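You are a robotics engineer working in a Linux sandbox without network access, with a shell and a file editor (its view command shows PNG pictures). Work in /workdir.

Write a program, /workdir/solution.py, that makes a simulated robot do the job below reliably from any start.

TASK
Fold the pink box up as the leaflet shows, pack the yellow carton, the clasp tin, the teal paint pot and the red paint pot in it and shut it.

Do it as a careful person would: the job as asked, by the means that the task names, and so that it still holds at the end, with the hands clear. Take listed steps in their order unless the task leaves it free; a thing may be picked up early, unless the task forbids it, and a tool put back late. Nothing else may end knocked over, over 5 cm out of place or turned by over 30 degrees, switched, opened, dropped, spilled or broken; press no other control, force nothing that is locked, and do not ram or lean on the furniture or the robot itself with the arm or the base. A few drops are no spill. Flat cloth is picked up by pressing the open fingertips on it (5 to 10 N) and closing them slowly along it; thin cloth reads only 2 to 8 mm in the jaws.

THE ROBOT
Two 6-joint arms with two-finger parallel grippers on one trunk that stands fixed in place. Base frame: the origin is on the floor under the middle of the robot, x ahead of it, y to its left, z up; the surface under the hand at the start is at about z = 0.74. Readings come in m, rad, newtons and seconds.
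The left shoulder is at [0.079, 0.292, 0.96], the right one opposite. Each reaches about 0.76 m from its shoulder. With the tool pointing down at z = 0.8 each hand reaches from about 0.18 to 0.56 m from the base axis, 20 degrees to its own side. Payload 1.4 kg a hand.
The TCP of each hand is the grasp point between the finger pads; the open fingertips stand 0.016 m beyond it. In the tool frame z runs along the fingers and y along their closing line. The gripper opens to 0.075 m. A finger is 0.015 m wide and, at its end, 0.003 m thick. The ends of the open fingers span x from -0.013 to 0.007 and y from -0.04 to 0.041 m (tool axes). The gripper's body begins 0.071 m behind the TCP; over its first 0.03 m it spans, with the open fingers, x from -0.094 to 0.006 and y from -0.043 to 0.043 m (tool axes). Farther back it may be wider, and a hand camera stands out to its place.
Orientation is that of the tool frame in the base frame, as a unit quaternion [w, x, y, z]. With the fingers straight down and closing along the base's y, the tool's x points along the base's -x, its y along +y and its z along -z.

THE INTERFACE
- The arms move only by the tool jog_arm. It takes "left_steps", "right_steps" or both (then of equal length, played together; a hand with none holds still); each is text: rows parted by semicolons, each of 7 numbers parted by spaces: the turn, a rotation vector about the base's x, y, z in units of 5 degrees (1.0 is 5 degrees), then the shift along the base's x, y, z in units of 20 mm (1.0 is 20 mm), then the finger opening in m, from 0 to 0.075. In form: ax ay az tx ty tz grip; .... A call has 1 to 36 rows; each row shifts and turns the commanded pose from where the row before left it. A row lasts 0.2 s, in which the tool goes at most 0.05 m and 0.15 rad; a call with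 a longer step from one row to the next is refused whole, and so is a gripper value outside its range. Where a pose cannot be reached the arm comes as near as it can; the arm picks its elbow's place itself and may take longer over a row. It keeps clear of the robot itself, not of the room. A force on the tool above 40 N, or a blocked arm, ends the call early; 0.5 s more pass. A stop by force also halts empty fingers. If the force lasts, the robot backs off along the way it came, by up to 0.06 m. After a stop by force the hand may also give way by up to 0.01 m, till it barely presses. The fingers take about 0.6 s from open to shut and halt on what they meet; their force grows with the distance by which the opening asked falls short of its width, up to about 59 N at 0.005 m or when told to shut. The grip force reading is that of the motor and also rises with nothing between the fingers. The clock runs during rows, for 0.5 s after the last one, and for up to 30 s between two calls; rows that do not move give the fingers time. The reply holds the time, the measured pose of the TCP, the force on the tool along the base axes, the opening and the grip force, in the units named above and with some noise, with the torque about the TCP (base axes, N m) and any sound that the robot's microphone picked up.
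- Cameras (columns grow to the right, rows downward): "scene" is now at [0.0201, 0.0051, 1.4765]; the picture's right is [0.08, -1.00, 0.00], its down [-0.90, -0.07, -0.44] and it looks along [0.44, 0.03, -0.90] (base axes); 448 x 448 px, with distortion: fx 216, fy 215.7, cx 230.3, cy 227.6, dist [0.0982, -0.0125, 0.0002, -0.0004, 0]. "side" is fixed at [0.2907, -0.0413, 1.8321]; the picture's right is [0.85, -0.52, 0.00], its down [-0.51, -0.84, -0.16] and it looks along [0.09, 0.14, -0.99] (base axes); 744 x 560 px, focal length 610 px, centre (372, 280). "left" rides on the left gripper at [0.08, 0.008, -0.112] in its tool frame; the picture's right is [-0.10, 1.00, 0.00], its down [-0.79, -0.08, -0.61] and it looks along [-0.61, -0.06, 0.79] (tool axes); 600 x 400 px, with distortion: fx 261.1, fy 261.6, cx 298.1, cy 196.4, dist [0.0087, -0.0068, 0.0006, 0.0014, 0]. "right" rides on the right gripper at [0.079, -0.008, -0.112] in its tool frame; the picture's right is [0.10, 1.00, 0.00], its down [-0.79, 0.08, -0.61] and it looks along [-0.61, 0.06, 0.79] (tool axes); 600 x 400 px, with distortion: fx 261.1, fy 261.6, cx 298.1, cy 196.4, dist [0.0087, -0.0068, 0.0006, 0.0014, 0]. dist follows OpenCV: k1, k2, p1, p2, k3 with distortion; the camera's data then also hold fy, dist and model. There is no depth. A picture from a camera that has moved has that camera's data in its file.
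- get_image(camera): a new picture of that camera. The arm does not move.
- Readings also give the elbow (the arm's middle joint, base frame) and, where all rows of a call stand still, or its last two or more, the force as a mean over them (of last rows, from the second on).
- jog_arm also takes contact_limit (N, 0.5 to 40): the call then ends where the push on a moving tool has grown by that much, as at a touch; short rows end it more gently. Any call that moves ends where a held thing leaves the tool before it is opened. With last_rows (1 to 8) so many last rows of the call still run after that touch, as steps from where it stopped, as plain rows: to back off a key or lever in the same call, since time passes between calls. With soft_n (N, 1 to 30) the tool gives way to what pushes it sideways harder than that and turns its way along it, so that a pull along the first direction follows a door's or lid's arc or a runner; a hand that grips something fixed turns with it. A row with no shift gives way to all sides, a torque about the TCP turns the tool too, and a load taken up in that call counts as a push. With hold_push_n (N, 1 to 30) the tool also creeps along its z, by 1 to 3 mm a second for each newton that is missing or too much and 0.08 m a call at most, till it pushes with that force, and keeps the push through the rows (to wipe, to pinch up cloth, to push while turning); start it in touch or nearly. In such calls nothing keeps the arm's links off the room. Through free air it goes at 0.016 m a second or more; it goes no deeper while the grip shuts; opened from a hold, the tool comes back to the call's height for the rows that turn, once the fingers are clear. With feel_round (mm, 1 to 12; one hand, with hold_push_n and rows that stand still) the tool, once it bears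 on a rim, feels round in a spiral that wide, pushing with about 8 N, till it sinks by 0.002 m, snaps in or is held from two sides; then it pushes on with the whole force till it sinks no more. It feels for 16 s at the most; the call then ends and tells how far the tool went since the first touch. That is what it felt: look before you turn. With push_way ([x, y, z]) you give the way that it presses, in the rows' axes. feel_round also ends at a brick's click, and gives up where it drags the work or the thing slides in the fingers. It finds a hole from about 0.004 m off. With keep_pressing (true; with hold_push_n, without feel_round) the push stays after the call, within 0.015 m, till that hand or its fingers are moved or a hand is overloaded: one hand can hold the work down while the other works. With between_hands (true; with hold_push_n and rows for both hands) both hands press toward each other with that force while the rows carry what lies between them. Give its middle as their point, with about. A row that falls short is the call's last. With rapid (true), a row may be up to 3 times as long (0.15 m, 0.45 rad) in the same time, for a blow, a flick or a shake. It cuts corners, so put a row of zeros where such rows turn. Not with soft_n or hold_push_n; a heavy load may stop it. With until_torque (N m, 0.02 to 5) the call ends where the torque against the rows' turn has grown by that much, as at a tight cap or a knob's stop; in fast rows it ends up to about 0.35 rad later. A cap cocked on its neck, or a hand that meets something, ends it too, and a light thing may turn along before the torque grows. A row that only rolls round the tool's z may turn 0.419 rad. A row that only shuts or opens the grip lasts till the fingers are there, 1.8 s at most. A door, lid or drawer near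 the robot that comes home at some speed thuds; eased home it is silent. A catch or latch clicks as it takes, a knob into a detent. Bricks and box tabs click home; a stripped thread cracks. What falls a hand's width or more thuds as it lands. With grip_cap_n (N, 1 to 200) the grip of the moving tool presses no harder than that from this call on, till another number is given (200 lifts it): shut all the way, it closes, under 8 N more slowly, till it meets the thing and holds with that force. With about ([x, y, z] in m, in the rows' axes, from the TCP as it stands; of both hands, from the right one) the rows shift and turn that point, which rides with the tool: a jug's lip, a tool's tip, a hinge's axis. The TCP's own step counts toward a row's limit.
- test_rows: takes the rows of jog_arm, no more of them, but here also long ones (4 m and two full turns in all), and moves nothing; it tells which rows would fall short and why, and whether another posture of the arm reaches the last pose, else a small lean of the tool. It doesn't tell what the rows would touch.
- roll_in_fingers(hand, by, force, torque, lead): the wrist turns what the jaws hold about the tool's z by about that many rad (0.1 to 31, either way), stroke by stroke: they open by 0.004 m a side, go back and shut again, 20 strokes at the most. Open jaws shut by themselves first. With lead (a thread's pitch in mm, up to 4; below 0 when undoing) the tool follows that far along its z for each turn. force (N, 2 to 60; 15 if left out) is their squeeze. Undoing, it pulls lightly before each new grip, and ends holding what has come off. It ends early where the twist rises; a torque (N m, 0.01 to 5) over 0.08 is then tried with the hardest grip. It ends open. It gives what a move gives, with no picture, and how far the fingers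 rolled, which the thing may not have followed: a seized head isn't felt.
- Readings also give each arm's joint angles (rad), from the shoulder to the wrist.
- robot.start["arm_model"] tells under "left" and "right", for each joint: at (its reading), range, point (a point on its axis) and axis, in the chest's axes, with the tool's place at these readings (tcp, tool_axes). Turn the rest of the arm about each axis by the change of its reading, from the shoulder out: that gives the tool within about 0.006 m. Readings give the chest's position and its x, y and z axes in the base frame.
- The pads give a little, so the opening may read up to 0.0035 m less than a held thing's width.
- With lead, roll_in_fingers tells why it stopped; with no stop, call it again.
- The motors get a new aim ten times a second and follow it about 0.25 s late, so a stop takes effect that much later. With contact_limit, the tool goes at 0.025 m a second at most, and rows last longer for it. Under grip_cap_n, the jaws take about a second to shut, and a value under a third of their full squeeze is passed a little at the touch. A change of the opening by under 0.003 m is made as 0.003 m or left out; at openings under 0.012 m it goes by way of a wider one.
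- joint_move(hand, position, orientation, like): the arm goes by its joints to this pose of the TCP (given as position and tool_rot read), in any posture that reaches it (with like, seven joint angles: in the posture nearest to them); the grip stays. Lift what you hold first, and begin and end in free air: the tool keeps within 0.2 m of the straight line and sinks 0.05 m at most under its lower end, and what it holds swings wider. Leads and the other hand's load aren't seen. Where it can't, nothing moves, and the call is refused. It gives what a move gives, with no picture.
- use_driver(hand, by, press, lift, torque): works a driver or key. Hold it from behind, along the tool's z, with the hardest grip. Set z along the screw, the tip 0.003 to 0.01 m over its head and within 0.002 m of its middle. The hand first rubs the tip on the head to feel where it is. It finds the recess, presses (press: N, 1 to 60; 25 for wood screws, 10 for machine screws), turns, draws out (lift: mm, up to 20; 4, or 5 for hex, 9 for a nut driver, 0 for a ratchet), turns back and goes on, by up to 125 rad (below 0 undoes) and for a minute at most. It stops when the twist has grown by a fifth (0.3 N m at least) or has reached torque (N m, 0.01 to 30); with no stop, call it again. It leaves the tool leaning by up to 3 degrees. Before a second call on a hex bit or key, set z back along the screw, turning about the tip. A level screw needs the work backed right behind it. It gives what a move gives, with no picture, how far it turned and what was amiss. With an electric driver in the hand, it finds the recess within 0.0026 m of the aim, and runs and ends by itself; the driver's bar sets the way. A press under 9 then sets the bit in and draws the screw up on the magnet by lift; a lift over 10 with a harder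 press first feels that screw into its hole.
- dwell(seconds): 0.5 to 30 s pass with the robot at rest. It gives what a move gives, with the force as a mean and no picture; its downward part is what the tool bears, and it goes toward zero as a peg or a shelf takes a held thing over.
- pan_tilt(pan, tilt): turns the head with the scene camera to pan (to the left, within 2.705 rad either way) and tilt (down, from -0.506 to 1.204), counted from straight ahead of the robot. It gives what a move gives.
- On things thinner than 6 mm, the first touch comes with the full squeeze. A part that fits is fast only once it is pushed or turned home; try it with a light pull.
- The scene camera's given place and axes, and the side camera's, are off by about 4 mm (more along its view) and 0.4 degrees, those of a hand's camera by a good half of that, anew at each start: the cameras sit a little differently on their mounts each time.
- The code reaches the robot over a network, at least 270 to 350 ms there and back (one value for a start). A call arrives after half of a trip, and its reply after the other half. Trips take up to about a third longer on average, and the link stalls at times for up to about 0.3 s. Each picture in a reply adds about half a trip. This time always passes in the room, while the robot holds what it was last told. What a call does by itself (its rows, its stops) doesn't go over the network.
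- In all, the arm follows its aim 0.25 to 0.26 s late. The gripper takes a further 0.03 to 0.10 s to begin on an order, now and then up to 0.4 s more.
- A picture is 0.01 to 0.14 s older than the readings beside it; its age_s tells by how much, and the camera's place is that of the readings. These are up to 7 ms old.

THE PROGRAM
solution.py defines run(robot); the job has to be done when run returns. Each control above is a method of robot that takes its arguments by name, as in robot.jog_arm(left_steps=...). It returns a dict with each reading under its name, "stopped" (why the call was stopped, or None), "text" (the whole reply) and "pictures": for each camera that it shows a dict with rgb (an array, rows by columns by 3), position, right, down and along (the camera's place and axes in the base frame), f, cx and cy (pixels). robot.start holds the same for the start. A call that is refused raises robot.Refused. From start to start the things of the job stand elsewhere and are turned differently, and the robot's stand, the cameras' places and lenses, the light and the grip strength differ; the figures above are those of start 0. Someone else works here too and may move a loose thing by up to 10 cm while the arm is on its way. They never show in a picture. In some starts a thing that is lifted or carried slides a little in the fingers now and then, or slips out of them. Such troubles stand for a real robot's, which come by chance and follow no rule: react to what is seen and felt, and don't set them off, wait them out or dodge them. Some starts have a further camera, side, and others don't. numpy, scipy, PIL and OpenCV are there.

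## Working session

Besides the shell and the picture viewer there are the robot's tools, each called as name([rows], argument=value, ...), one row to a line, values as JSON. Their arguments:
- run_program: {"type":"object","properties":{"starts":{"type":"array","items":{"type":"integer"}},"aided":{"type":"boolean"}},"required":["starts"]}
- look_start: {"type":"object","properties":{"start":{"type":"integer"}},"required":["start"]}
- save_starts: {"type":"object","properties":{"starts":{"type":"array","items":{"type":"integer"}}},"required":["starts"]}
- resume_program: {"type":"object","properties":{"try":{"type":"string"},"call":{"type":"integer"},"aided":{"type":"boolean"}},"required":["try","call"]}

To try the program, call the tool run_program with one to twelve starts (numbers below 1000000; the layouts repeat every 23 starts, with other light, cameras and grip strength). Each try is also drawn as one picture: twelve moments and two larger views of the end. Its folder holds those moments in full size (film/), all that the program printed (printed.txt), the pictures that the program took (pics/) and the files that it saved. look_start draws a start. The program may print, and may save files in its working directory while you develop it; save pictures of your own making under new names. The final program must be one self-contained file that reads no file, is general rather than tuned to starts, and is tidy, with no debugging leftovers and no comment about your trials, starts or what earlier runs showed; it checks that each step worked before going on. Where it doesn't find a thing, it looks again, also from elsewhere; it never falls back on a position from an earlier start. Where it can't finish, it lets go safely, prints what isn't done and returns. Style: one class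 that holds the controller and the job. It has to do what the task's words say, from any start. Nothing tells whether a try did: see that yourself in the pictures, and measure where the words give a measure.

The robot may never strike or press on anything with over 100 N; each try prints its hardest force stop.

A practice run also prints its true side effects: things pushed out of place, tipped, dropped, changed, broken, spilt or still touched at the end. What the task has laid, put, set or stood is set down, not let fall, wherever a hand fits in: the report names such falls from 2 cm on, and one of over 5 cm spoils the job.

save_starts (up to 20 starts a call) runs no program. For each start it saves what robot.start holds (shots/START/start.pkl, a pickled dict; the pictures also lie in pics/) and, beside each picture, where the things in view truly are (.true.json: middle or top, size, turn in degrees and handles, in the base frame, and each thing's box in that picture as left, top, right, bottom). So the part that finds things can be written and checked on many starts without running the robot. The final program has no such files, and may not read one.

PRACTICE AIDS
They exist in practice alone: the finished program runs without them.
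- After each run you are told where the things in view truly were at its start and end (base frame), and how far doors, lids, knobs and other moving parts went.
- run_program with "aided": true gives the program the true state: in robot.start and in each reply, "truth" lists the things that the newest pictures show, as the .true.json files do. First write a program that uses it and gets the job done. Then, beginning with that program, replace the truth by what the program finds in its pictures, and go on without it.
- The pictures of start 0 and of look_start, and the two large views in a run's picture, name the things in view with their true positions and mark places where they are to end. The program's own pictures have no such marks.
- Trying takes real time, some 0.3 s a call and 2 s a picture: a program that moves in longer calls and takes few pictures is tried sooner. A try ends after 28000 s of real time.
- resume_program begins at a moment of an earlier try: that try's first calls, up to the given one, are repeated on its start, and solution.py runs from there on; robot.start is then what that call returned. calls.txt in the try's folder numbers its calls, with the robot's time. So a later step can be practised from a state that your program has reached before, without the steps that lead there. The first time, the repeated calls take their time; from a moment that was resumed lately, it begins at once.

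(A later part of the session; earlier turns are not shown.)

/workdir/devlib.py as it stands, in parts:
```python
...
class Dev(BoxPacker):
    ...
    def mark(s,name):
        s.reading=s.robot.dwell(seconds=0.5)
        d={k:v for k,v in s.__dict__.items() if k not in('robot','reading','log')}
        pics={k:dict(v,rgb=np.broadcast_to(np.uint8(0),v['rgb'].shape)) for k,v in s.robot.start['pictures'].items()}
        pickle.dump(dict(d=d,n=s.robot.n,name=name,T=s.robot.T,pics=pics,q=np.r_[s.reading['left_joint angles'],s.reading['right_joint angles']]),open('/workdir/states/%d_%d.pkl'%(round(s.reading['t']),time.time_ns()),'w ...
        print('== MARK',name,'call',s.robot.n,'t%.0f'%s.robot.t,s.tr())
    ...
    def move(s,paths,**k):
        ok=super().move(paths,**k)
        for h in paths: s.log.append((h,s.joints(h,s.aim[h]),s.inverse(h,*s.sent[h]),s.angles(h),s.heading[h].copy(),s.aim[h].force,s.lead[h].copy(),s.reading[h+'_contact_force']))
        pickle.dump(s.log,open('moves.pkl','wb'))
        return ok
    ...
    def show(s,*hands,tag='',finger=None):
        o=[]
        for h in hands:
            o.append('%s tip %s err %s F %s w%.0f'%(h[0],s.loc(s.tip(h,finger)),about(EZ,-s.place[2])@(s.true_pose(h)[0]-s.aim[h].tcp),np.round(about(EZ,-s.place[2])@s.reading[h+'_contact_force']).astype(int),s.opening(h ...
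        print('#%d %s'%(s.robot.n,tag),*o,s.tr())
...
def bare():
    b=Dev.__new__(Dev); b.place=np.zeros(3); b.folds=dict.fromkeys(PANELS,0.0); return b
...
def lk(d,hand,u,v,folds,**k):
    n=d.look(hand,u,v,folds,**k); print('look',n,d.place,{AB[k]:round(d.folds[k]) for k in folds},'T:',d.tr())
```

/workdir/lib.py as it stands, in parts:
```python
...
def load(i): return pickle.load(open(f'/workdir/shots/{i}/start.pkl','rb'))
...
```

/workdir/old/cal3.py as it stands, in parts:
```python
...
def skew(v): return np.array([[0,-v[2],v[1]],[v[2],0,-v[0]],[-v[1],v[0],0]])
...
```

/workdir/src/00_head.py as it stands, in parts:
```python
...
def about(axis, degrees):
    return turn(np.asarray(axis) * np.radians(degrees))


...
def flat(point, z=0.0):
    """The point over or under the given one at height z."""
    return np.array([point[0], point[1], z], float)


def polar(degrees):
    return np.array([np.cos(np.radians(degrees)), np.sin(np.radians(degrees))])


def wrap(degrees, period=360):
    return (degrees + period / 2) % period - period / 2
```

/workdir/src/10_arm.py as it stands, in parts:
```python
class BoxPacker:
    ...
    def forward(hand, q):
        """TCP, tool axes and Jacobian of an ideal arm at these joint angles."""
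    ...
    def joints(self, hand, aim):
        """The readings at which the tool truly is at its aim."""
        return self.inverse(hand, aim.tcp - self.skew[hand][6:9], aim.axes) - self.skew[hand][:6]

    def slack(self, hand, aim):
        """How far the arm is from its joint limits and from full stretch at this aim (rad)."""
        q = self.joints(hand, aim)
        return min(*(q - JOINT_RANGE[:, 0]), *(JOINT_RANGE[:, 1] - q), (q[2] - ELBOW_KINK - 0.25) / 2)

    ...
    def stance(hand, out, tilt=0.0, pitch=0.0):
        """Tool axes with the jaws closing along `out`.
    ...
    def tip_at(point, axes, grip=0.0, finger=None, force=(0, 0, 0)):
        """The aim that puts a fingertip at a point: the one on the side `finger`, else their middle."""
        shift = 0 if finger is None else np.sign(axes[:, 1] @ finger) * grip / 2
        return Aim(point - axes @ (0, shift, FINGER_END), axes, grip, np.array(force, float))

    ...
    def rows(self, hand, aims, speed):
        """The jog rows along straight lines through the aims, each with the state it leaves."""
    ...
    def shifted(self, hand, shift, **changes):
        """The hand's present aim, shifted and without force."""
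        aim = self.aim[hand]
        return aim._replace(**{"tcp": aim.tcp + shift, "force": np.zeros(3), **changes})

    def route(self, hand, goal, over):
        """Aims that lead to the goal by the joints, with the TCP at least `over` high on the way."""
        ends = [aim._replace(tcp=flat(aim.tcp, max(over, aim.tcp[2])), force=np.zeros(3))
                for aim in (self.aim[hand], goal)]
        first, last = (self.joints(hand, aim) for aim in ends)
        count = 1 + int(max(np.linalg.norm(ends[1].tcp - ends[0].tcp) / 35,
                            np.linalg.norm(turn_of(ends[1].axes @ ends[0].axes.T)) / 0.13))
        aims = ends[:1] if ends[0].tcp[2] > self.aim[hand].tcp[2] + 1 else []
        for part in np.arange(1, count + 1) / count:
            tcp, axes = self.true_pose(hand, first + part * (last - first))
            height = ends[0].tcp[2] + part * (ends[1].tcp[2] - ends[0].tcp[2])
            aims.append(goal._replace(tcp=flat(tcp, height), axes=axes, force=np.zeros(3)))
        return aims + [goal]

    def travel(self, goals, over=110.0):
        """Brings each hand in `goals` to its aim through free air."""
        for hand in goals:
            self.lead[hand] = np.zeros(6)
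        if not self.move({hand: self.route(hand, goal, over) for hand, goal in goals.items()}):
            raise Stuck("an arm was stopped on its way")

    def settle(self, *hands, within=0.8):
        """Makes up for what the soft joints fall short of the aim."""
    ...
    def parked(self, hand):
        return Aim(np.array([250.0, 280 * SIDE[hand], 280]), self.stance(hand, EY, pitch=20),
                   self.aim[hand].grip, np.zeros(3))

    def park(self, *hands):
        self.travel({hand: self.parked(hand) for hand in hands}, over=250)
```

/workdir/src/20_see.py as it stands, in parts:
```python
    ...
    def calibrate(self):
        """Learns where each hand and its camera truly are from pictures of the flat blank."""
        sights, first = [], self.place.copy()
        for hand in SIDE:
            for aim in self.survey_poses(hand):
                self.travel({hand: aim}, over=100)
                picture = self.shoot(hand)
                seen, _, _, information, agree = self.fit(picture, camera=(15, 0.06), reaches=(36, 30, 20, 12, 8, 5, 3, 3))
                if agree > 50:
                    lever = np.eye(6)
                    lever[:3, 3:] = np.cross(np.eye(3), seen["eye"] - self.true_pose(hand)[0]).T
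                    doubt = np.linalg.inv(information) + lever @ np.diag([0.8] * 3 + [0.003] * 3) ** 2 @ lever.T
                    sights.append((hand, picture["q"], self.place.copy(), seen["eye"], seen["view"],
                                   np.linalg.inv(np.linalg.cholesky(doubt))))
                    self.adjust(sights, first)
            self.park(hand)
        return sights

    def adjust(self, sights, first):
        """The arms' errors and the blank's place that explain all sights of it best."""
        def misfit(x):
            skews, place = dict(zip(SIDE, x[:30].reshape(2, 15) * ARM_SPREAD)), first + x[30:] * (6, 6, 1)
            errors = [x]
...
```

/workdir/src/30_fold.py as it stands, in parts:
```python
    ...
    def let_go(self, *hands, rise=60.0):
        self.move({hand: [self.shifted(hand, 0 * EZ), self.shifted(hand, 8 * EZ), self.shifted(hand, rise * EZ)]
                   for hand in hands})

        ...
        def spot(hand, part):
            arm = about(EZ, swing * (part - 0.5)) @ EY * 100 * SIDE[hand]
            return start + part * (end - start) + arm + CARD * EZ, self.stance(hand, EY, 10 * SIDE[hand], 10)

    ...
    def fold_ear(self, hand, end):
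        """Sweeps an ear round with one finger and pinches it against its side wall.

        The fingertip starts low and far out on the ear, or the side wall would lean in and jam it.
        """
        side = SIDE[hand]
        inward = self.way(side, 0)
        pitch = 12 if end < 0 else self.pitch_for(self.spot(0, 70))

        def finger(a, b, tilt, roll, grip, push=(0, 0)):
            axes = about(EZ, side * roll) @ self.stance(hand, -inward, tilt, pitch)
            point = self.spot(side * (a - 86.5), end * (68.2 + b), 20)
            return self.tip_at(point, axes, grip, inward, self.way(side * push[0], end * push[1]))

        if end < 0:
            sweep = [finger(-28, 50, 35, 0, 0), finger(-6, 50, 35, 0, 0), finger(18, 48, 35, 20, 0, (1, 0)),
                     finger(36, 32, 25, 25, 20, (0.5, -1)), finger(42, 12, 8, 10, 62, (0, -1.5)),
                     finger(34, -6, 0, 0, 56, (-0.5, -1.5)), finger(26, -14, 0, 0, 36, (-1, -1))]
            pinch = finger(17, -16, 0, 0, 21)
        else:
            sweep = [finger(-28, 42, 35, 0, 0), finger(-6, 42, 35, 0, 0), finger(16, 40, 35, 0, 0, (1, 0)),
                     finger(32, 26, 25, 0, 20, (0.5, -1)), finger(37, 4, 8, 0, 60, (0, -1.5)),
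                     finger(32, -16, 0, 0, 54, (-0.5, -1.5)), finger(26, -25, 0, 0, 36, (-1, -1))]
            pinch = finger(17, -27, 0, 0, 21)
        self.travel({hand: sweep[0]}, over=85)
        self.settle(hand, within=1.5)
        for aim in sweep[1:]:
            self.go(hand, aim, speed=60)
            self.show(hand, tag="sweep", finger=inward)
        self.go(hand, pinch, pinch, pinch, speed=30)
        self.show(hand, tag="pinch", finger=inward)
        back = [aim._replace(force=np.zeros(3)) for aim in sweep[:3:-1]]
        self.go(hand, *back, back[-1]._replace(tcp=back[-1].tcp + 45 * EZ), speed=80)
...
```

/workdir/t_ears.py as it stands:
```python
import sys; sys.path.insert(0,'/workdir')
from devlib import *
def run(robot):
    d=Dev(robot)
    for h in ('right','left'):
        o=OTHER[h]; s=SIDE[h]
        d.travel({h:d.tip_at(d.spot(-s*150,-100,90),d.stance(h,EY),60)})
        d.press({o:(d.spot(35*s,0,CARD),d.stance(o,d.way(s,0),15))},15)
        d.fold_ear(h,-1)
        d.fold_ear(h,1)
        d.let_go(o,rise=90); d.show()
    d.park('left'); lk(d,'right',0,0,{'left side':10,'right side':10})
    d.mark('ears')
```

```bash
cd /workdir && tail -5 runs/028_start1/calls.txt | cut -c1-700; python - <<'E'
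from devlib import *
np.set_printoptions(precision=3)
m=pickle.load(open('runs/028_start1/moves.pkl','rb'))
for x in m: print(x[:4])
st=[pickle.load(open(f,'rb')) for f in glob.glob('states/287_*.pkl')][0]
b=bare(); b.__dict__.update(st['d'])
print(b.aim['right'], b.skew['right'])
for a in b.route('right',b.parked('right'),250): print(a.tcp,b.joints('right',a))
import glob
mx=[]
for f in glob.glob('runs/0[12]*/moves.pkl'):
    for x in pickle.load(open(f,'rb')): mx.append(x[3])
mx=np.array(mx); print(mx.min(0),mx.max(0))
E
```

```text
236 318.4 s test_rows
237 318.7 s test_rows
238 319.0 s test_rows
239 319.4 s test_rows
240 320.8 s jog_arm
('left', array([ 0.106, -0.416,  1.98 ,  1.264,  1.598,  0.088]), array([ 0.106, -0.418,  1.982,  1.268,  1.603,  0.083]), array([ 0.111, -0.429,  1.984,  1.274,  1.609,  0.095]))
('right', array([0.714, 1.076, 0.293, 1.502, 1.601, 0.746]), array([0.714, 1.076, 0.293, 1.502, 1.601, 0.746]), array([0.714, 1.076, 0.293, 1.502, 1.601, 0.746]))
Aim(tcp=array([389.935,  11.053, 150.   ]), axes=array([[-1., -0.,  0.],
       [-0.,  1.,  0.],
       [-0.,  0., -1.]]), grip=np.float64(0.0), force=array([0., 0., 0.])) [-0.005 -0.001  0.013  0.014 -0.021 -0.03   5.127 -3.392 -1.954  1.046  2.168 -3.148 -0.001 -0.002 -0.002]
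[389.935  11.053 250.   ] [0.711 1.042 0.227 1.847 1.592 0.736]
[383.659 -29.306 253.   ] [0.654 0.821 0.586 1.674 1.597 0.678]
[386.11  -59.773 256.   ] [0.597 0.651 0.865 1.53  1.602 0.62 ]
[382.761 -91.709 259.   ] [0.541 0.504 1.084 1.424 1.606 0.562]
[ 373.965 -124.026  262.   ] [0.484 0.362 1.274 1.341 1.611 0.505]
[ 360.293 -155.716  265.   ] [0.427 0.222 1.444 1.277 1.616 0.447]
[ 342.505 -185.897  268.   ] [0.37  0.082 1.595 1.232 1.62  0.389]
[ 321.519 -213.845  271.   ] [ 0.313 -0.058  1.725  1.206  1.625  0.332]
[ 298.366 -239.027  274.   ] [ 0.256 -0.197  1.836  1.2    1.63   0.274]
[ 274.151 -261.114  277.   ] [ 0.199 -0.332  1.925  1.212  1.634  0.216]
[ 250. -280.  280.] [ 0.142 -0.46   1.993  1.238  1.639  0.159]
[ 250. -280.  280.] [ 0.142 -0.46   1.993  1.238  1.639  0.159]
[-0.161 -0.467  0.293 -0.414  0.806 -1.015] [0.914 1.259 2.634 1.502 2.017 1.768]
```

```bash
cd /workdir && python - <<'E'
s=open('src/10_arm.py').read()
s=s.replace('''            height = ends[0].tcp[2] + part * (ends[1].tcp[2] - ends[0].tcp[2])
            aims.append(goal._replace(tcp=flat(tcp, height), axes=axes, force=np.zeros(3)))''','''            aims.append(goal._replace(tcp=flat(tcp, max(tcp[2], over)), axes=axes, force=np.zeros(3)))''')
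s=s.replace("for hand in hands}, over=250)","for hand in hands}, over=130)")
open('src/10_arm.py','w').write(s)
s=open('src/30_fold.py').read()
a=s.index("        pitch = 12 if end < 0"); b=s.index("        self.travel({hand: sweep[0]}, over=85)")
s=s[:a]+'''
        def finger(a, b, tilt, pitch, roll, grip, push=(0, 0), z=24):
            axes = about(EZ, side * roll) @ self.stance(hand, -inward, tilt, pitch)
            point = self.spot(side * (a - 86.5), end * (68.2 + b), z)
            return self.tip_at(point, axes, grip, inward, self.way(side * push[0], end * push[1]))

        if end < 0:
            sweep = [finger(-28, 52, 25, 0, 0, 0), finger(-8, 52, 25, 0, 10, 0), finger(16, 48, 25, 0, 40, 0, (1, 0)),
                     finger(36, 34, 20, 3, 45, 20, (0.5, -1)), finger(44, 14, 5, 10, 15, 64, (0, -1.5), 26),
                     finger(36, -6, 0, 10, 0, 58, (-0.5, -1.5), 26), finger(26, -14, 0, 10, 0, 36, (-1, -1))]
            pinch = finger(17, -16, 0, 10, 0, 21)
        else:
            sweep = [finger(-28, 42, 30, 0, 0, 0), finger(-6, 42, 30, 0, 0, 0), finger(16, 40, 30, 0, 0, 0, (1, 0)),
                     finger(32, 26, 25, 0, 0, 20, (0.5, -1)), finger(37, 4, 8, 0, 0, 60, (0, -1.5)),
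                     finger(32, -16, 0, 0, 0, 54, (-0.5, -1.5)), finger(26, -25, 0, 0, 0, 36, (-1, -1))]
            pinch = finger(17, -27, 0, 0, 0, 21)
'''+s[b:]
open('src/30_fold.py','w').write(s)
E
cp t_ears.py solution.py
```

```text
(no output)
```

resume_program(try="025_start1", call=142, aided=true)

```text
start 1: the program ran to its end; ended at 382 s after 60 calls; force stops 0; side effects: none; picture: runs/029_start1/film.png
truly, at the start (base frame, m): pink box middle [0.461, 0.035, 0.741], turned -91.0 degrees; yellow carton middle [0.366, -0.161, 0.753], turned -152.0 degrees; pink box inside top [0.462, 0.035, 0.743], turned -91.0 degrees; clasp tin middle [0.68, -0.177, 0.751], turned 92.0 degrees; teal paint pot middle [0.405, 0.264, 0.756], turned -136.0 degrees; red paint pot middle [0.564, 0.198, 0.756], turned 179.0 degrees; folded t-shirt middle [0.45, -0.513, 0.771], turned -89.0 degrees; folded t-shirt middle [0.441, -0.51, 0.75], turned -91.0 degrees; pink box left front ear middle [0.367, 0.146, 0.741], turned to -0.0 degrees (shut 90.0, open 0.0); pink box inner wall middle [0.315, 0.039, 0.741], turned to 0.0 degrees (shut 90.0, open 0.0); pink box wall top middle [0.341, 0.038, 0.741], turned to -0.0 degrees (shut 90.0, open 0.0); pink box front wall middle [0.367, 0.037, 0.741], turned to -0.0 degrees (shut 90.0, open 0.0); pink box left side middle [0.464, 0.144, 0.741], turned to 0.0 degrees (shut 90.0, open 0.0); pink box right front ear middle [0.361, -0.072, 0.741], turned to -0.0 degrees (shut 90.0, open 0.0); pink box left back ear middle [0.557, 0.141, 0.741], turned to 0.0 degrees (shut 90.0, open 0.0); green clay dish middle [0.34, 0.476, 0.751], turned -90.0 degrees
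truly, at the end (base frame, m): pink box middle [0.39, 0.014, 0.741], turned -90.0 degrees; yellow carton middle [0.3, -0.346, 0.753], turned 180.0 degrees; pink box inside top [0.392, 0.014, 0.743], turned -90.0 degrees; clasp tin middle [0.458, -0.337, 0.751], turned 81.0 degrees; teal paint pot middle [0.29, 0.329, 0.756], turned -130.0 degrees; red paint pot middle [0.444, 0.353, 0.756], turned -171.0 degrees; pink box left front ear middle [0.318, 0.078, 0.77], turned to 80.4 degrees (shut 90.0, open 0.0); pink box left side middle [0.391, 0.106, 0.764], turned to 76.5 degrees (shut 90.0, open 0.0); pink box left back ear middle [0.463, 0.081, 0.769], turned to 80.4 degrees (shut 90.0, open 0.0); pink box right front ear middle [0.316, -0.05, 0.77], turned to 78.5 degrees (shut 90.0, open 0.0); pink box right back ear middle [0.462, -0.053, 0.769], turned to 82.7 degrees (shut 90.0, open 0.0); pink box right side middle [0.39, -0.078, 0.764], turned to 77.3 degrees (shut 90.0, open 0.0); pink box front wall middle [0.296, 0.014, 0.742], turned to 0.0 degrees (shut 90.0, open 0.0); pink box back wall middle [0.485, 0.014, 0.742], turned to 0.3 degrees (shut 90.0, open 0.0); pink box wall top middle [0.27, 0.014, 0.742], turned to -0.0 degrees (shut 90.0, open 0.0); pink box inner wall middle [0.245, 0.014, 0.742], turned to -0.0 degrees (shut 90.0, open 0.0)
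truly, parts that move: pink box left front ear turns from 90 (shut) to 0 (open) degrees: -0 at the start, -4.7 to 152.4 on the way, 80.4 at the end; pink box inner wall turns from 90 (shut) to 0 (open) degrees: 0 at the start, 0 to 0 on the way, -0 at the end; pink box wall top turns from 90 (shut) to 0 (open) degrees: -0 at the start, -0 to -0 on the way, -0 at the end; pink box front wall turns from 90 (shut) to 0 (open) degrees: -0 at the start, -0 to 0.1 on the way, 0 at the end; pink box left side turns from 90 (shut) to 0 (open) degrees: 0 at the start, 0 to 91.1 on the way, 76.5 at the end; pink box right front ear turns from 90 (shut) to 0 (open) degrees: -0 at the start, -9.7 to 149 on the way, 78.5 at the end; pink box left back ear turns from 90 (shut) to 0 (open) degrees: 0 at the start, -4.7 to 151.6 on the way, 80.4 at the end; pink box right side turns from 90 (shut) to 0 (open) degrees: 81.1 at the start, 76.2 to 91.7 on the way, 77.3 at the end
LFE=-5 RFE=78 LBE=-5 RBE=83 | 391 14 1 y-90 t0
#170  LS=79 RS=77 LFE=-5 RFE=78 LBE=-5 RBE=83 | 391 14 1 y-90 t0
#179 sweep l tip [ -94.8 -119.6   22.3] err [-0.2  0.7 -1.6] F [ 0  2 -1] w0 LS=79 RS=77 RFE=78 LBE=-5 RBE=83 | 391 14 1 y-90 t0
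#180 sweep l tip [ -70.3 -114.4   21.3] err [ 0.2  1.9 -2.7] F [ 0  3 -3] w0 LS=80 RS=77 LFE=28 RFE=78 LBE=-5 RBE=83 | 391 14 1 y-90 t0
#181 sweep l tip [-50.6 -99.2  22.6] err [ 0.2  3.2 -1.2] F [-2 -2  0] w19 LS=86 RS=77 LFE=58 RFE=78 LBE=-5 RBE=83 | 391 14 1 y-90 t0
#182 sweep l tip [-40.3 -76.3  25.5] err [ 2.4  5.7 -0.9] F [-3 -3  3] w64 LS=91 RS=77 LFE=100 RFE=78 LBE=-5 RBE=83 | 391 14 1 y-90 t0
#183 sweep l tip [-48.5 -56.9  23.5] err [ 1.4  5.2 -2.2] F [-2 -4  1] w60 LS=88 RS=77 LFE=122 RFE=78 LBE=-5 RBE=83 | 391 14 1 y-90 t0
#184 sweep l tip [-59.8 -50.2  22.7] err [ 1.1  3.8 -1.1] F [-1 -4  2] w36 LS=85 RS=77 LFE=138 RFE=78 LBE=-5 RBE=83 | 391 14 1 y-90 t0
#185 pinch l tip [-67.6 -49.   23.1] err [ 2.1  3.2 -0.9] F [ 0 -2  3] w21 LS=91 RS=77 LFE=152 RFE=78 LBE=-5 RBE=83 | 391 14 1 y-90 t0
#186 off l tip [-40.  -83.   69.1] err [ 2.4 -0.6 -1.8] F [-2 -2 -1] w64 LS=78 RS=77 LFE=80 RFE=78 LBE=-5 RBE=83 | 391 14 1 y-90 t0
#190 sweep l tip [-92.8 110.6  24.8] err [-0.3  0.3  0.8] F [0 6 0] w0 LS=78 RS=77 LFE=80 RFE=78 RBE=83 | 391 14 1 y-90 t0
#191 sweep l tip [-69.2 108.8  24.6] err [1.3 0.5 0.6] F [-2  3  0] w0 LS=86 RS=77 LFE=80 RFE=78 LBE=30 RBE=83 | 391 14 1 y-90 t0
#192 sweep l tip [-52.9  93.3  22.9] err [ 1.3 -0.9 -1.3] F [ 2  8 -2] w20 LS=86 RS=77 LFE=80 RFE=78 LBE=64 RBE=83 | 391 14 1 y-90 t0
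#193 sweep l tip [-48.6  68.7  22.8] err [ 0.9 -3.3 -1.4] F [ 0 -2 -1] w60 LS=83 RS=77 LFE=80 RFE=78 LBE=99 RBE=83 | 391 14 1 y-90 t0
#194 sweep l tip [-54.   49.1  22.6] err [ 0.5 -2.8 -1.3] F [ 3  8 -2] w54 LS=80 RS=77 LFE=80 RFE=78 LBE=126 RBE=83 | 390 14 1 y-90 t0
#195 sweep l tip [-61.2  43.1  22.2] err [-0.6  0.1 -1.6] F [2 8 0] w36 LS=76 RS=77 LFE=80 RFE=78 LBE=138 RBE=83 | 390 14 1 y-90 t0
#196 pinch l tip [-69.4  43.5  21.8] err [ 0.3  2.3 -2.1] F [ 3  5 -1] w21 LS=85 RS=77 LFE=80 RFE=78 LBE=152 RBE=83 | 390 14 1 y-90 t0
#197 off l tip [-49.5  71.4  69.1] err [ 0.2 -0.7  0.1] F [-1 -2 -2] w60 LS=76 RS=77 LFE=80 RFE=78 LBE=80 RBE=83 | 390 14 1 y-90 t0
#198  LS=76 RS=77 LFE=80 RFE=78 LBE=80 RBE=83 | 390 14 1 y-90 t0
look 95 [390.3  11.9 -89.9] {'LS': 80, 'RS': 82} T: LS=76 RS=77 LFE=80 RFE=78 LBE=80 RBE=83 | 390 14 1 y-90 t0
== MARK ears call 202 t382 LS=76 RS=77 LFE=80 RFE=78 LBE=80 RBE=83 | 390 14 1 y-90 t0
```

```bash
cd /workdir && head -20 runs/029_start1/printed.txt
```

```text
resumed sides # 142 dq -0.0018
#150 sweep r tip [  94.3 -121.9   23.6] err [-0.3 -1.6 -0.4] F [-1  4 -3] w0 LS=79 RS=81 LFE=-5 LBE=-5 RBE=-10 | 391 14 1 y-90 t0
#151 sweep r tip [  70.7 -118.3   24.1] err [ 0.1 -2.1  0.2] F [-1  2 -2] w0 LS=79 RS=81 LFE=-5 RFE=26 LBE=-5 RBE=-10 | 391 14 1 y-90 t0
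#152 sweep r tip [  51.6 -102.2   24.7] err [ 1.1 -0.2  0.6] F [ 3 -2  0] w20 LS=79 RS=86 LFE=-5 RFE=55 LBE=-5 RBE=-10 | 391 14 1 y-90 t0
#153 sweep r tip [ 39.3 -78.9  27.4] err [-3.3  3.1  1.1] F [ 1 -2  3] w64 LS=79 RS=92 LFE=-5 RFE=96 LBE=-5 RBE=-10 | 391 14 1 y-90 t0
#154 sweep r tip [ 49.4 -60.8  27.8] err [-1.2  1.3  1.9] F [ 2 -4  2] w58 LS=79 RS=89 LFE=-5 RFE=120 LBE=-5 RBE=-10 | 391 14 1 y-90 t0
#155 sweep r tip [ 59.7 -54.2  25.3] err [-0.9  0.1  1.4] F [ 2 -5  2] w36 LS=79 RS=84 LFE=-5 RFE=134 LBE=-5 RBE=-10 | 391 14 1 y-90 t0
#156 pinch r tip [ 68.9 -53.9  25. ] err [-0.6 -1.6  1. ] F [-1  0  3] w21 LS=79 RS=88 LFE=-5 RFE=149 LBE=-5 RBE=-10 | 391 14 1 y-90 t0
#157 off r tip [ 41.3 -84.2  71.3] err [-1.2 -2.   0.4] F [-3  2 -3] w64 LS=79 RS=80 LFE=-5 RFE=79 LBE=-5 RBE=-10 | 391 14 1 y-90 t0
#162 sweep r tip [ 91.2 110.9  24. ] err [-1.4  0.6 -0. ] F [0 3 0] w0 LS=79 RS=80 LFE=-5 RFE=78 LBE=-5 RBE=2 | 391 14 1 y-90 t0
#163 sweep r tip [ 70.2 109.4  23.2] err [-0.4  1.  -0.7] F [ 2 -3  2] w0 LS=79 RS=86 LFE=-5 RFE=78 LBE=-5 RBE=27 | 391 14 1 y-90 t0
#164 sweep r tip [53.1 92.7 22.9] err [-1.2 -1.4 -1.3] F [ 3 -6  0] w20 LS=79 RS=85 LFE=-5 RFE=78 LBE=-5 RBE=62 | 391 14 1 y-90 t0
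#165 sweep r tip [46.9 68.3 24.4] err [-2.6 -3.7  0.4] F [ 2 -2 -1] w60 LS=79 RS=81 LFE=-5 RFE=78 LBE=-5 RBE=97 | 391 14 1 y-90 t0
#166 sweep r tip [55.4 47.  21.4] err [ 0.7 -4.8 -2.3] F [-3  6 -2] w54 LS=79 RS=81 LFE=-5 RFE=78 LBE=-5 RBE=128 | 391 14 1 y-90 t0
#167 sweep r tip [61.8 38.9 21.5] err [ 1.1 -4.  -2.3] F [-3  6 -1] w36 LS=79 RS=76 LFE=-5 RFE=78 LBE=-5 RBE=141 | 391 14 1 y-90 t0
#168 pinch r tip [69.5 39.8 21.8] err [-0.1 -1.4 -2.1] F [-4  4 -1] w21 LS=79 RS=84 LFE=-5 RFE=78 LBE=-5 RBE=154 | 391 14 1 y-90 t0
#169 off r tip [48.3 72.3 66.6] err [-1.3  0.3 -2.3] F [-1 -1 -2] w60 LS=79 RS=77 LFE=-5 RFE=78 LBE=-5 RBE=83 | 391 14 1 y-90 t0
#170  LS=79 RS=77 LFE=-5 RFE=78 LBE=-5 RBE=83 | 391 14 1 y-90 t0
#179 sweep l tip [ -94.8 -119.6   22.3] err [-0.2  0.7 -1.6] F [ 0  2 -1] w0 LS=79 RS=77 RFE=78 LBE=-5 RBE=83 | 391 14 1 y-90 t0
#180 sweep l tip [ -70.3 -114.4   21.3] err [ 0.2  1.9 -2.7] F [ 0  3 -3] w0 LS=80 RS=77 LFE=28 RFE=78 LBE=-5 RBE=83 | 391 14 1 y-90 t0
```

```bash
cd /workdir && cat >> src/30_fold.py <<'E'

    def grasp_side(self, hand, v=10.0):
        """Takes the side wall on the hand's own side between the fingers."""
        side = SIDE[hand]
        aim = self.tip_at(self.spot(-86.5 * side, v, 14), self.stance(hand, self.way(side, 0)), 44)
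        self.travel({hand: aim})
        self.settle(hand, within=1.5)
        self.go(hand, aim._replace(grip=0), grip_cap_n=30)
        self.show(hand, tag="grasp")
        return aim._replace(grip=0)

    def front_finger(self, hand, v, z, tilt, grip, far, force=(0, 0)):
        """The aim of a hand that straddles the front wall, by its far or its near fingertip."""
        back = self.way(0, 1)
        return self.tip_at(self.spot(10 * -SIDE[hand], v, z), self.stance(hand, -back, tilt), grip,
                           back if far else -back, self.way(0, *force))

    def raise_front(self, hand):
        """Lifts the box by a side wall, gets a finger under its front edge and folds the front up."""
        holder = OTHER[hand]

        def carrying(angle, radius, tilt, push):
            cos, sin = polar(angle)
            return self.front_finger(hand, -71.5 - radius * cos, 1 + radius * sin, tilt, 75, False, (push, 0))

        self.travel({hand: self.front_finger(hand, -178, 12, 18, 75, False)})
        self.settle(hand, within=1.5)
        hold = self.grasp_side(holder)
        self.go(holder, hold._replace(tcp=hold.tcp + 45 * EZ), speed=60)
        self.show(holder, hand, tag="lifted", finger=self.way(0, -1))
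        self.go(hand, self.front_finger(hand, -172, 8, 18, 75, False),
                self.front_finger(hand, -163, 8, 18, 75, False, (2.5, 0)), speed=30)
        self.show(holder, hand, tag="under", finger=self.way(0, -1))
        self.move({hand: [carrying(angle, 91 - angle / 5, 18 + angle / 3, 2.5) for angle in np.linspace(7, 22, 8)],
                   holder: [hold._replace(tcp=hold.tcp + rise * EZ) for rise in np.linspace(40, 0, 8)]}, speed=60)
        self.go(holder, hold._replace(force=-3 * EZ))
        self.show(holder, hand, tag="down", finger=self.way(0, -1))
        for angle, radius in (35, 83), (50, 80), (65, 78), (80, 76), (95, 75), (108, 72):
            self.go(hand, carrying(angle, radius, 30, 2.5), speed=60)
            self.show(holder, hand, tag=f"a{angle}", finger=self.way(0, -1))
        self.go(hand, carrying(90, 76, 30, 0), carrying(60, 80, 30, 0), self.front_finger(hand, -135, 100, 30, 75, False))
        self.show(holder, hand, tag="off", finger=self.way(0, -1))

    def roll_front(self, hand):
        """Rolls the inner wall over with the far finger, while the near one backs the front wall."""
        path = [(-130, 105, 30, 30, (0, 0)), (-128, 66, 35, 30, (0, 0)), (-100, 72, 38, 40, (1, 0)), (-70, 74, 40, 44, (2, 0)),
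                (-46, 62, 40, 42, (2, -2)), (-41, 47, 32, 39, (0, -4)), (-43, 33, 18, 33, (0, -4)),
                (-50, 22, 8, 24, (0, -3)), (-57, 16, 0, 17, (0, -1)), (-65, 14, 0, 6, (0, 0))]
        for v, z, tilt, grip, force in path:
            self.go(hand, self.front_finger(hand, v, z, tilt, grip, True, force), speed=100 if v < -110 else 50)
            self.show(hand, tag=f"r{v} {z}", finger=self.way(0, 1))
        self.go(hand, self.aim[hand]._replace(grip=0))
        self.show(hand, tag="shut", finger=self.way(0, 1))
        self.go(hand, self.aim[hand]._replace(grip=30))
        self.show(hand, tag="open", finger=self.way(0, 1))
E
cat > solution.py <<'E'
import sys; sys.path.insert(0,'/workdir')
from devlib import *
def run(robot):
    d=Dev(robot)
    d.raise_front('right'); d.mark('raised')
    d.roll_front('right')
    d.go('left',d.shifted('left',0*EZ,grip=40),grip_cap_n=200)
    d.let_go(*SIDE,rise=80); d.show()
    d.folds.update({k:90 for k in PANELS if 'ear' in k or 'side' in k or k in('front wall','wall top','inner wall')})
    d.park('left'); lk(d,'right',0,0,{'left side':10,'right side':10})
    d.mark('front')
E
```

```text
(no output)
```

resume_program(try="029_start1", call=202, aided=true)

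```text
start 1: the program crashed; ended at 386 s after 1 calls; force stops 0; side effects: none; picture: runs/030_start1/film.png
truly, at the start (base frame, m): pink box middle [0.461, 0.035, 0.741], turned -91.0 degrees; yellow carton middle [0.366, -0.161, 0.753], turned -152.0 degrees; pink box inside top [0.462, 0.035, 0.743], turned -91.0 degrees; clasp tin middle [0.68, -0.177, 0.751], turned 92.0 degrees; teal paint pot middle [0.405, 0.264, 0.756], turned -136.0 degrees; red paint pot middle [0.564, 0.198, 0.756], turned 179.0 degrees; folded t-shirt middle [0.45, -0.513, 0.771], turned -89.0 degrees; folded t-shirt middle [0.441, -0.51, 0.75], turned -91.0 degrees; pink box left front ear middle [0.367, 0.146, 0.741], turned to -0.0 degrees (shut 90.0, open 0.0); pink box inner wall middle [0.315, 0.039, 0.741], turned to 0.0 degrees (shut 90.0, open 0.0); pink box wall top middle [0.341, 0.038, 0.741], turned to -0.0 degrees (shut 90.0, open 0.0); pink box front wall middle [0.367, 0.037, 0.741], turned to -0.0 degrees (shut 90.0, open 0.0); pink box left side middle [0.464, 0.144, 0.741], turned to 0.0 degrees (shut 90.0, open 0.0); pink box right front ear middle [0.361, -0.072, 0.741], turned to -0.0 degrees (shut 90.0, open 0.0); pink box left back ear middle [0.557, 0.141, 0.741], turned to 0.0 degrees (shut 90.0, open 0.0); green clay dish middle [0.34, 0.476, 0.751], turned -90.0 degrees
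truly, at the end (base frame, m): pink box middle [0.39, 0.014, 0.741], turned -90.0 degrees; yellow carton middle [0.3, -0.346, 0.753], turned 180.0 degrees; pink box inside top [0.392, 0.014, 0.743], turned -90.0 degrees; clasp tin middle [0.458, -0.337, 0.751], turned 81.0 degrees; teal paint pot middle [0.29, 0.329, 0.756], turned -130.0 degrees; red paint pot middle [0.444, 0.353, 0.756], turned -171.0 degrees; pink box inner wall middle [0.245, 0.014, 0.742], turned to -0.0 degrees (shut 90.0, open 0.0); pink box wall top middle [0.27, 0.014, 0.742], turned to -0.0 degrees (shut 90.0, open 0.0); pink box front wall middle [0.296, 0.014, 0.742], turned to 0.0 degrees (shut 90.0, open 0.0); pink box right front ear middle [0.316, -0.05, 0.77], turned to 78.5 degrees (shut 90.0, open 0.0); pink box left front ear middle [0.318, 0.078, 0.77], turned to 80.4 degrees (shut 90.0, open 0.0); pink box right side middle [0.39, -0.078, 0.764], turned to 77.3 degrees (shut 90.0, open 0.0); pink box left side middle [0.391, 0.106, 0.764], turned to 76.5 degrees (shut 90.0, open 0.0); pink box right back ear middle [0.462, -0.053, 0.769], turned to 82.7 degrees (shut 90.0, open 0.0); pink box left back ear middle [0.463, 0.081, 0.769], turned to 80.4 degrees (shut 90.0, open 0.0); pink box back wall middle [0.485, 0.014, 0.742], turned to 0.3 degrees (shut 90.0, open 0.0)
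truly, parts that move: pink box left front ear turns from 90 (shut) to 0 (open) degrees: -0 at the start, -4.7 to 152.4 on the way, 80.4 at the end; pink box inner wall turns from 90 (shut) to 0 (open) degrees: 0 at the start, 0 to 0 on the way, -0 at the end; pink box wall top turns from 90 (shut) to 0 (open) degrees: -0 at the start, -0 to -0 on the way, -0 at the end; pink box front wall turns from 90 (shut) to 0 (open) degrees: -0 at the start, -0 to 0.1 on the way, 0 at the end; pink box left side turns from 90 (shut) to 0 (open) degrees: 0 at the start, 0 to 91.1 on the way, 76.5 at the end; pink box right front ear turns from 90 (shut) to 0 (open) degrees: -0 at the start, -9.7 to 149 on the way, 78.5 at the end; pink box left back ear turns from 90 (shut) to 0 (open) degrees: 0 at the start, -4.7 to 151.6 on the way, 80.4 at the end; pink box right side turns from 90 (shut) to 0 (open) degrees: 81.1 at the start, 76.2 to 91.7 on the way, 77.3 at the end
resumed ears # 202 dq -0.0018
   >> #203 stopped in row 15 (right hand): the arm was blocked (arm near the robot's body); the commanded pose is now the measured one
Traceback (most recent call last):
  File "solution.py", line 5, in run
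    d.raise_front('right'); d.mark('raised')
    ~~~~~~~~~~~~~^^^^^^^^^
  File "box.py", line 776, in raise_front
    self.travel({hand: self.front_finger(hand, -178, 12, 18, 75, False)})
    ~~~~~~~~~~~^^^^^^^^^^^^^^^^^^^^^^^^^^^^^^^^^^^^^^^^^^^^^^^^^^^^^^^^^^
  File "box.py", line 282, in travel
    raise Stuck("an arm was stopped on its way")
box.Stuck: an arm was stopped on its way
```

```bash
cd /workdir && head -14 runs/030_start1/printed.txt
```

```text
resumed ears # 202 dq -0.0018
   >> #203 stopped in row 15 (right hand): the arm was blocked (arm near the robot's body); the commanded pose is now the measured one
Traceback (most recent call last):
  File "solution.py", line 5, in run
    d.raise_front('right'); d.mark('raised')
    ~~~~~~~~~~~~~^^^^^^^^^
  File "box.py", line 776, in raise_front
    self.travel({hand: self.front_finger(hand, -178, 12, 18, 75, False)})
    ~~~~~~~~~~~^^^^^^^^^^^^^^^^^^^^^^^^^^^^^^^^^^^^^^^^^^^^^^^^^^^^^^^^^^
  File "box.py", line 282, in travel
```

```bash
cd /workdir && python - <<'E'
from devlib import *
np.set_printoptions(precision=3)
m=pickle.load(open('runs/030_start1/moves.pkl','rb'))
st=[pickle.load(open(f,'rb')) for f in glob.glob('states/382_*.pkl')][0]
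b=bare(); b.__dict__.update(st['d'])
for x in m: print(x[0],x[3],x[-1]); t,R,_=b.forward('right',x[3]); print(t,t+R[:,2]*16,R)
g=b.front_finger('right', -178, 12, 18, 75, False)
for a in b.route('right',g,110): print(a.tcp,b.joints('right',a))
print([r[1].tcp for r in b.rows('right',b.route('right',g,110),200)][12:])
E
ls runs/030_start1/film; python - <<'E'
import pickle
s=pickle.load(open('/workdir/shots/0/start.pkl','rb'))
print(s.keys()); print(s['arm_model']['right'])
E
```

```text
right [ 1.226  0.483  1.796  0.729  1.888 -0.327] [-1.3, -0.5, -2.0]
[242.   13.9 108.9] [247.379  14.13   93.833] [[-0.034 -0.941  0.336]
 [-0.999  0.041  0.014]
 [-0.027 -0.335 -0.942]]
[378.172  16.736 146.713] [0.753 0.913 0.854 1.341 1.615 0.655]
[365.803  19.795 143.39 ] [0.792 0.875 0.933 1.291 1.638 0.572]
[353.488  21.947 140.055] [0.832 0.837 1.012 1.241 1.66  0.49 ]
[341.283  23.226 136.731] [0.872 0.8   1.091 1.191 1.683 0.407]
[329.24   23.668 133.437] [0.911 0.762 1.17  1.141 1.706 0.324]
[317.404  23.31  130.194] [0.951 0.725 1.249 1.091 1.728 0.242]
[305.815  22.191 127.017] [0.99  0.687 1.328 1.041 1.751 0.159]
[294.508  20.348 123.921] [1.03  0.649 1.407 0.992 1.774 0.076]
[283.511  17.82  120.919] [ 1.07   0.612  1.486  0.942  1.796 -0.006]
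[272.849  14.644 118.019] [ 1.109  0.574  1.565  0.892  1.819 -0.089]
[262.544  10.856 115.23 ] [ 1.149  0.536  1.644  0.842  1.842 -0.171]
[252.615   6.49  112.556] [ 1.189  0.499  1.723  0.792  1.864 -0.254]
[243.076   1.577 110.   ] [ 1.228  0.461  1.802  0.742  1.887 -0.337]
[243.076   1.577  38.805] [ 1.228  0.611  1.896  0.499  1.887 -0.337]
[array([243.076,   1.577, 110.   ]), array([243.076,   1.577,  74.403]), array([243.076,   1.577,  38.805])]
00_285s.png
01_301s.png
02_301s.png
03_317s.png
04_317s.png
05_334s.png
06_334s.png
07_353s.png
08_353s.png
09_373s.png
10_373s.png
11_386s.png
dict_keys(['stopped', 'text', 't', 'left_position', 'left_tool_rot', 'left_contact_force', 'left_ft_torque', 'left_gripper_width', 'left_gripper_force', 'left_joint angles', 'left_elbow', 'right_position', 'right_tool_rot', 'right_contact_force', 'right_ft_torque', 'right_gripper_width', 'right_gripper_force', 'right_joint angles', 'right_elbow', 'chest position', 'chest axes', 'head pan, tilt', 'pictures', 'arm_model'])
{'at': [0.5962, 0.37245, 0.0, 1.49121, 1.27025, 1.57446, 0.59324], 'range': [[-2.58309, 3.01942], [-1.53589, 2.05949], [0.0, 0.0], [0.03491, 3.05433], [-1.53589, 1.53589], [0.03491, 3.10669], [-2.05949, 2.05949]], 'point': [[0.06, -0.3, -0.0409], [0.0765, -0.2888, 0.0], [0.0765, -0.2888, 0.0], [0.156, -0.2348, 0.2459], [0.3645, -0.0934, 0.2326], [0.3976, -0.0709, 0.1589], [0.3653, -0.0931, 0.1233]], 'axis': [[0.0, 0.0, 1.0], [-0.5614, 0.8275, 0.0], [0.0, 0.0, 0.0], [-0.5614, 0.8275, 0.0], [-0.5614, 0.8275, 0.0], [-0.8275, -0.5614, -0.0075], [0.0083, 0.0011, -1.0]], 'slides': [False, False, False, False, False, False, False], 'tcp': [0.3223, -0.093, -0.0081], 'tool_axes': [[-1.0, -0.0029, -0.0083], [-0.0029, 1.0, 0.0011], [0.0083, 0.0011, -1.0]]}
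```

View /workdir/runs/030_start1/film.png

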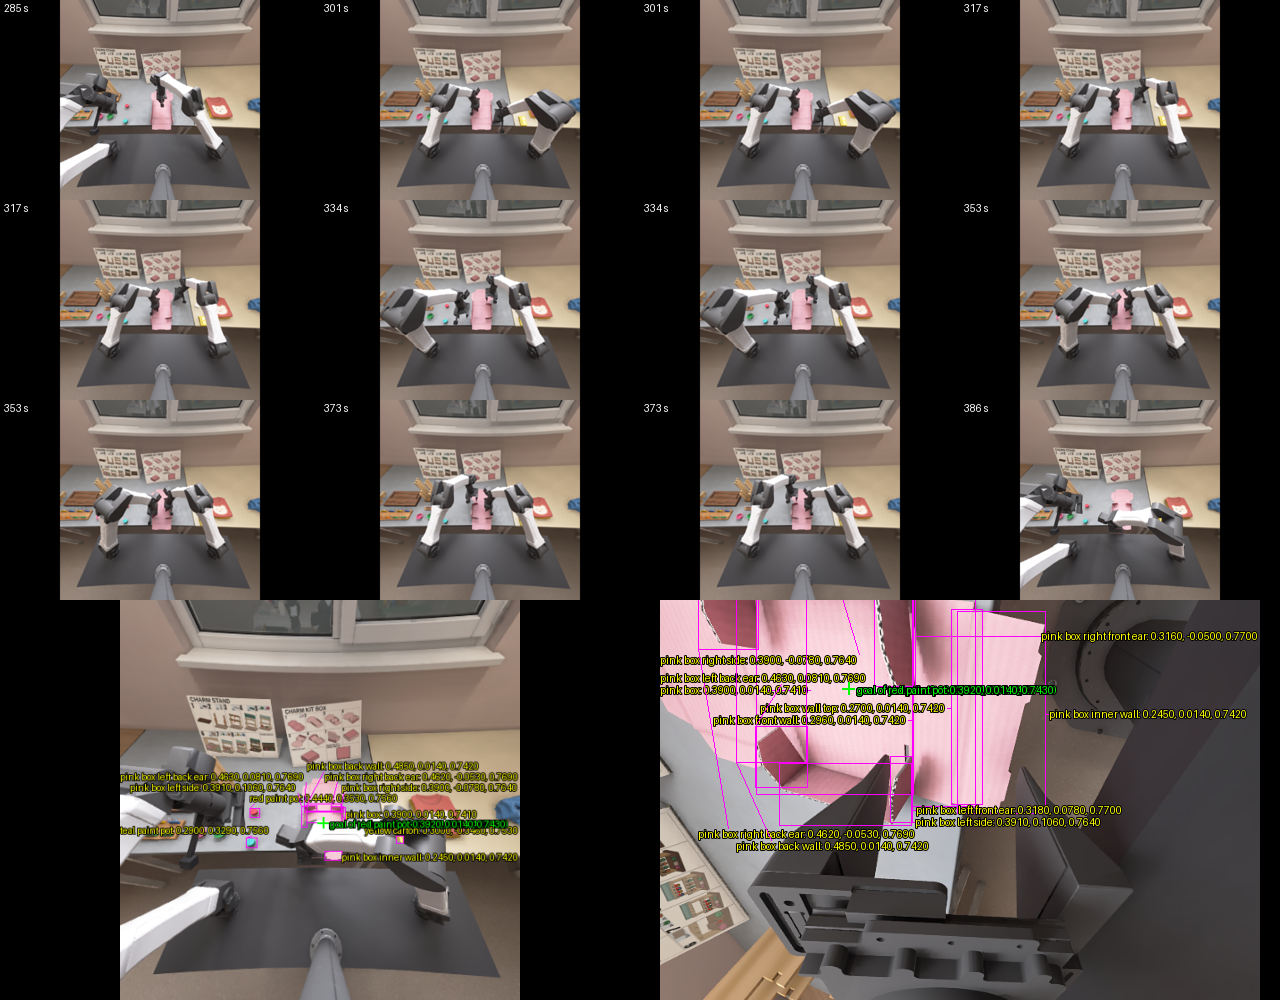

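```bash
cd /workdir && python - <<'E'
s=open('src/30_fold.py').read()
s=s.replace('''    def front_finger(''','''    def carry(self, hand, goal):
        """Draws the box that the hand holds over the table to another place."""
        aim, change = self.shifted(hand, 0 * EZ), np.array(goal) - self.place
        change[2] = wrap(change[2])
        aims = []
        for part in np.linspace(0.1, 1, 10):
            swing = about(EZ, part * change[2])
            aims.append(aim._replace(tcp=flat(self.place + part * change) + swing @ (aim.tcp - flat(self.place)),
                                     axes=swing @ aim.axes))
        self.go(hand, *aims, speed=80)
        self.settle(hand, within=1.5)
        self.place = self.place + change
        self.show(hand, tag="carried")

    def front_finger(''')
s=s.replace('''        return self.tip_at(self.spot(10 * -SIDE[hand], v, z), self.stance(hand, -back, tilt), grip,
                           back if far else -back, self.way(0, *force))''','''        axes = about(self.way(1, 0), tilt) @ np.column_stack([self.way(-SIDE[hand], 0), SIDE[hand] * back, -EZ])
        return self.tip_at(self.spot(10 * -SIDE[hand], v, z), axes, grip, back if far else -back, self.way(0, *force))''')
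s=s.replace('''        self.travel({hand: self.front_finger(hand, -178, 12, 18, 75, False)})
        self.settle(hand, within=1.5)
        hold = self.grasp_side(holder)
''','''        self.park(hand)
        self.grasp_side(holder)
        self.carry(holder, (390, 10, -45))
        hold = self.aim[holder]
        self.travel({hand: self.front_finger(hand, -178, 12, 18, 75, False)})
        self.settle(hand, within=1.5)
''')
open('src/30_fold.py','w').write(s)
from devlib import *
st=[pickle.load(open(f,'rb')) for f in glob.glob('states/382_*.pkl')][0]
b=bare(); b.__dict__.update(st['d']); b.place=np.array([390,10,-45.])
np.set_printoptions(precision=2)
for a in [(-178,12,18,75,False),(-45,68,30,75,False),(-130,105,30,30,True),(-65,14,0,6,True)]:
    g=b.front_finger('right',*a); print(np.linalg.det(g.axes),g.tcp,g.axes[:,2],g.axes[:,0],b.joints('right',g),b.slack('right',g))
E
```

```text
0.9999999999999999 [ 292.93 -101.21   38.81] [ 0.22  0.22 -0.95] [ 0.71 -0.71  0.  ] [ 0.89  0.25  2.5   0.05  1.62 -1.44] 0.5511450629193391
0.9999999999999999 [382.56 -11.58 100.61] [ 0.35  0.35 -0.87] [ 0.71 -0.71 -0.  ] [ 0.86  0.36  2.1   0.13  1.63 -1.48] 0.5821362608429901
0.9999999999999999 [ 290.3  -103.84  111.36] [ 0.35  0.35 -0.87] [ 0.71 -0.71 -0.  ] [ 0.91 -0.12  2.61  0.11  1.65 -1.44] 0.44218606174272557
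1.0 [348.99 -45.15  30.  ] [ 0.  0. -1.] [ 0.71 -0.71  0.  ] [ 0.86  0.67  1.78  0.66  1.59 -1.47] 0.5851686668994269
```

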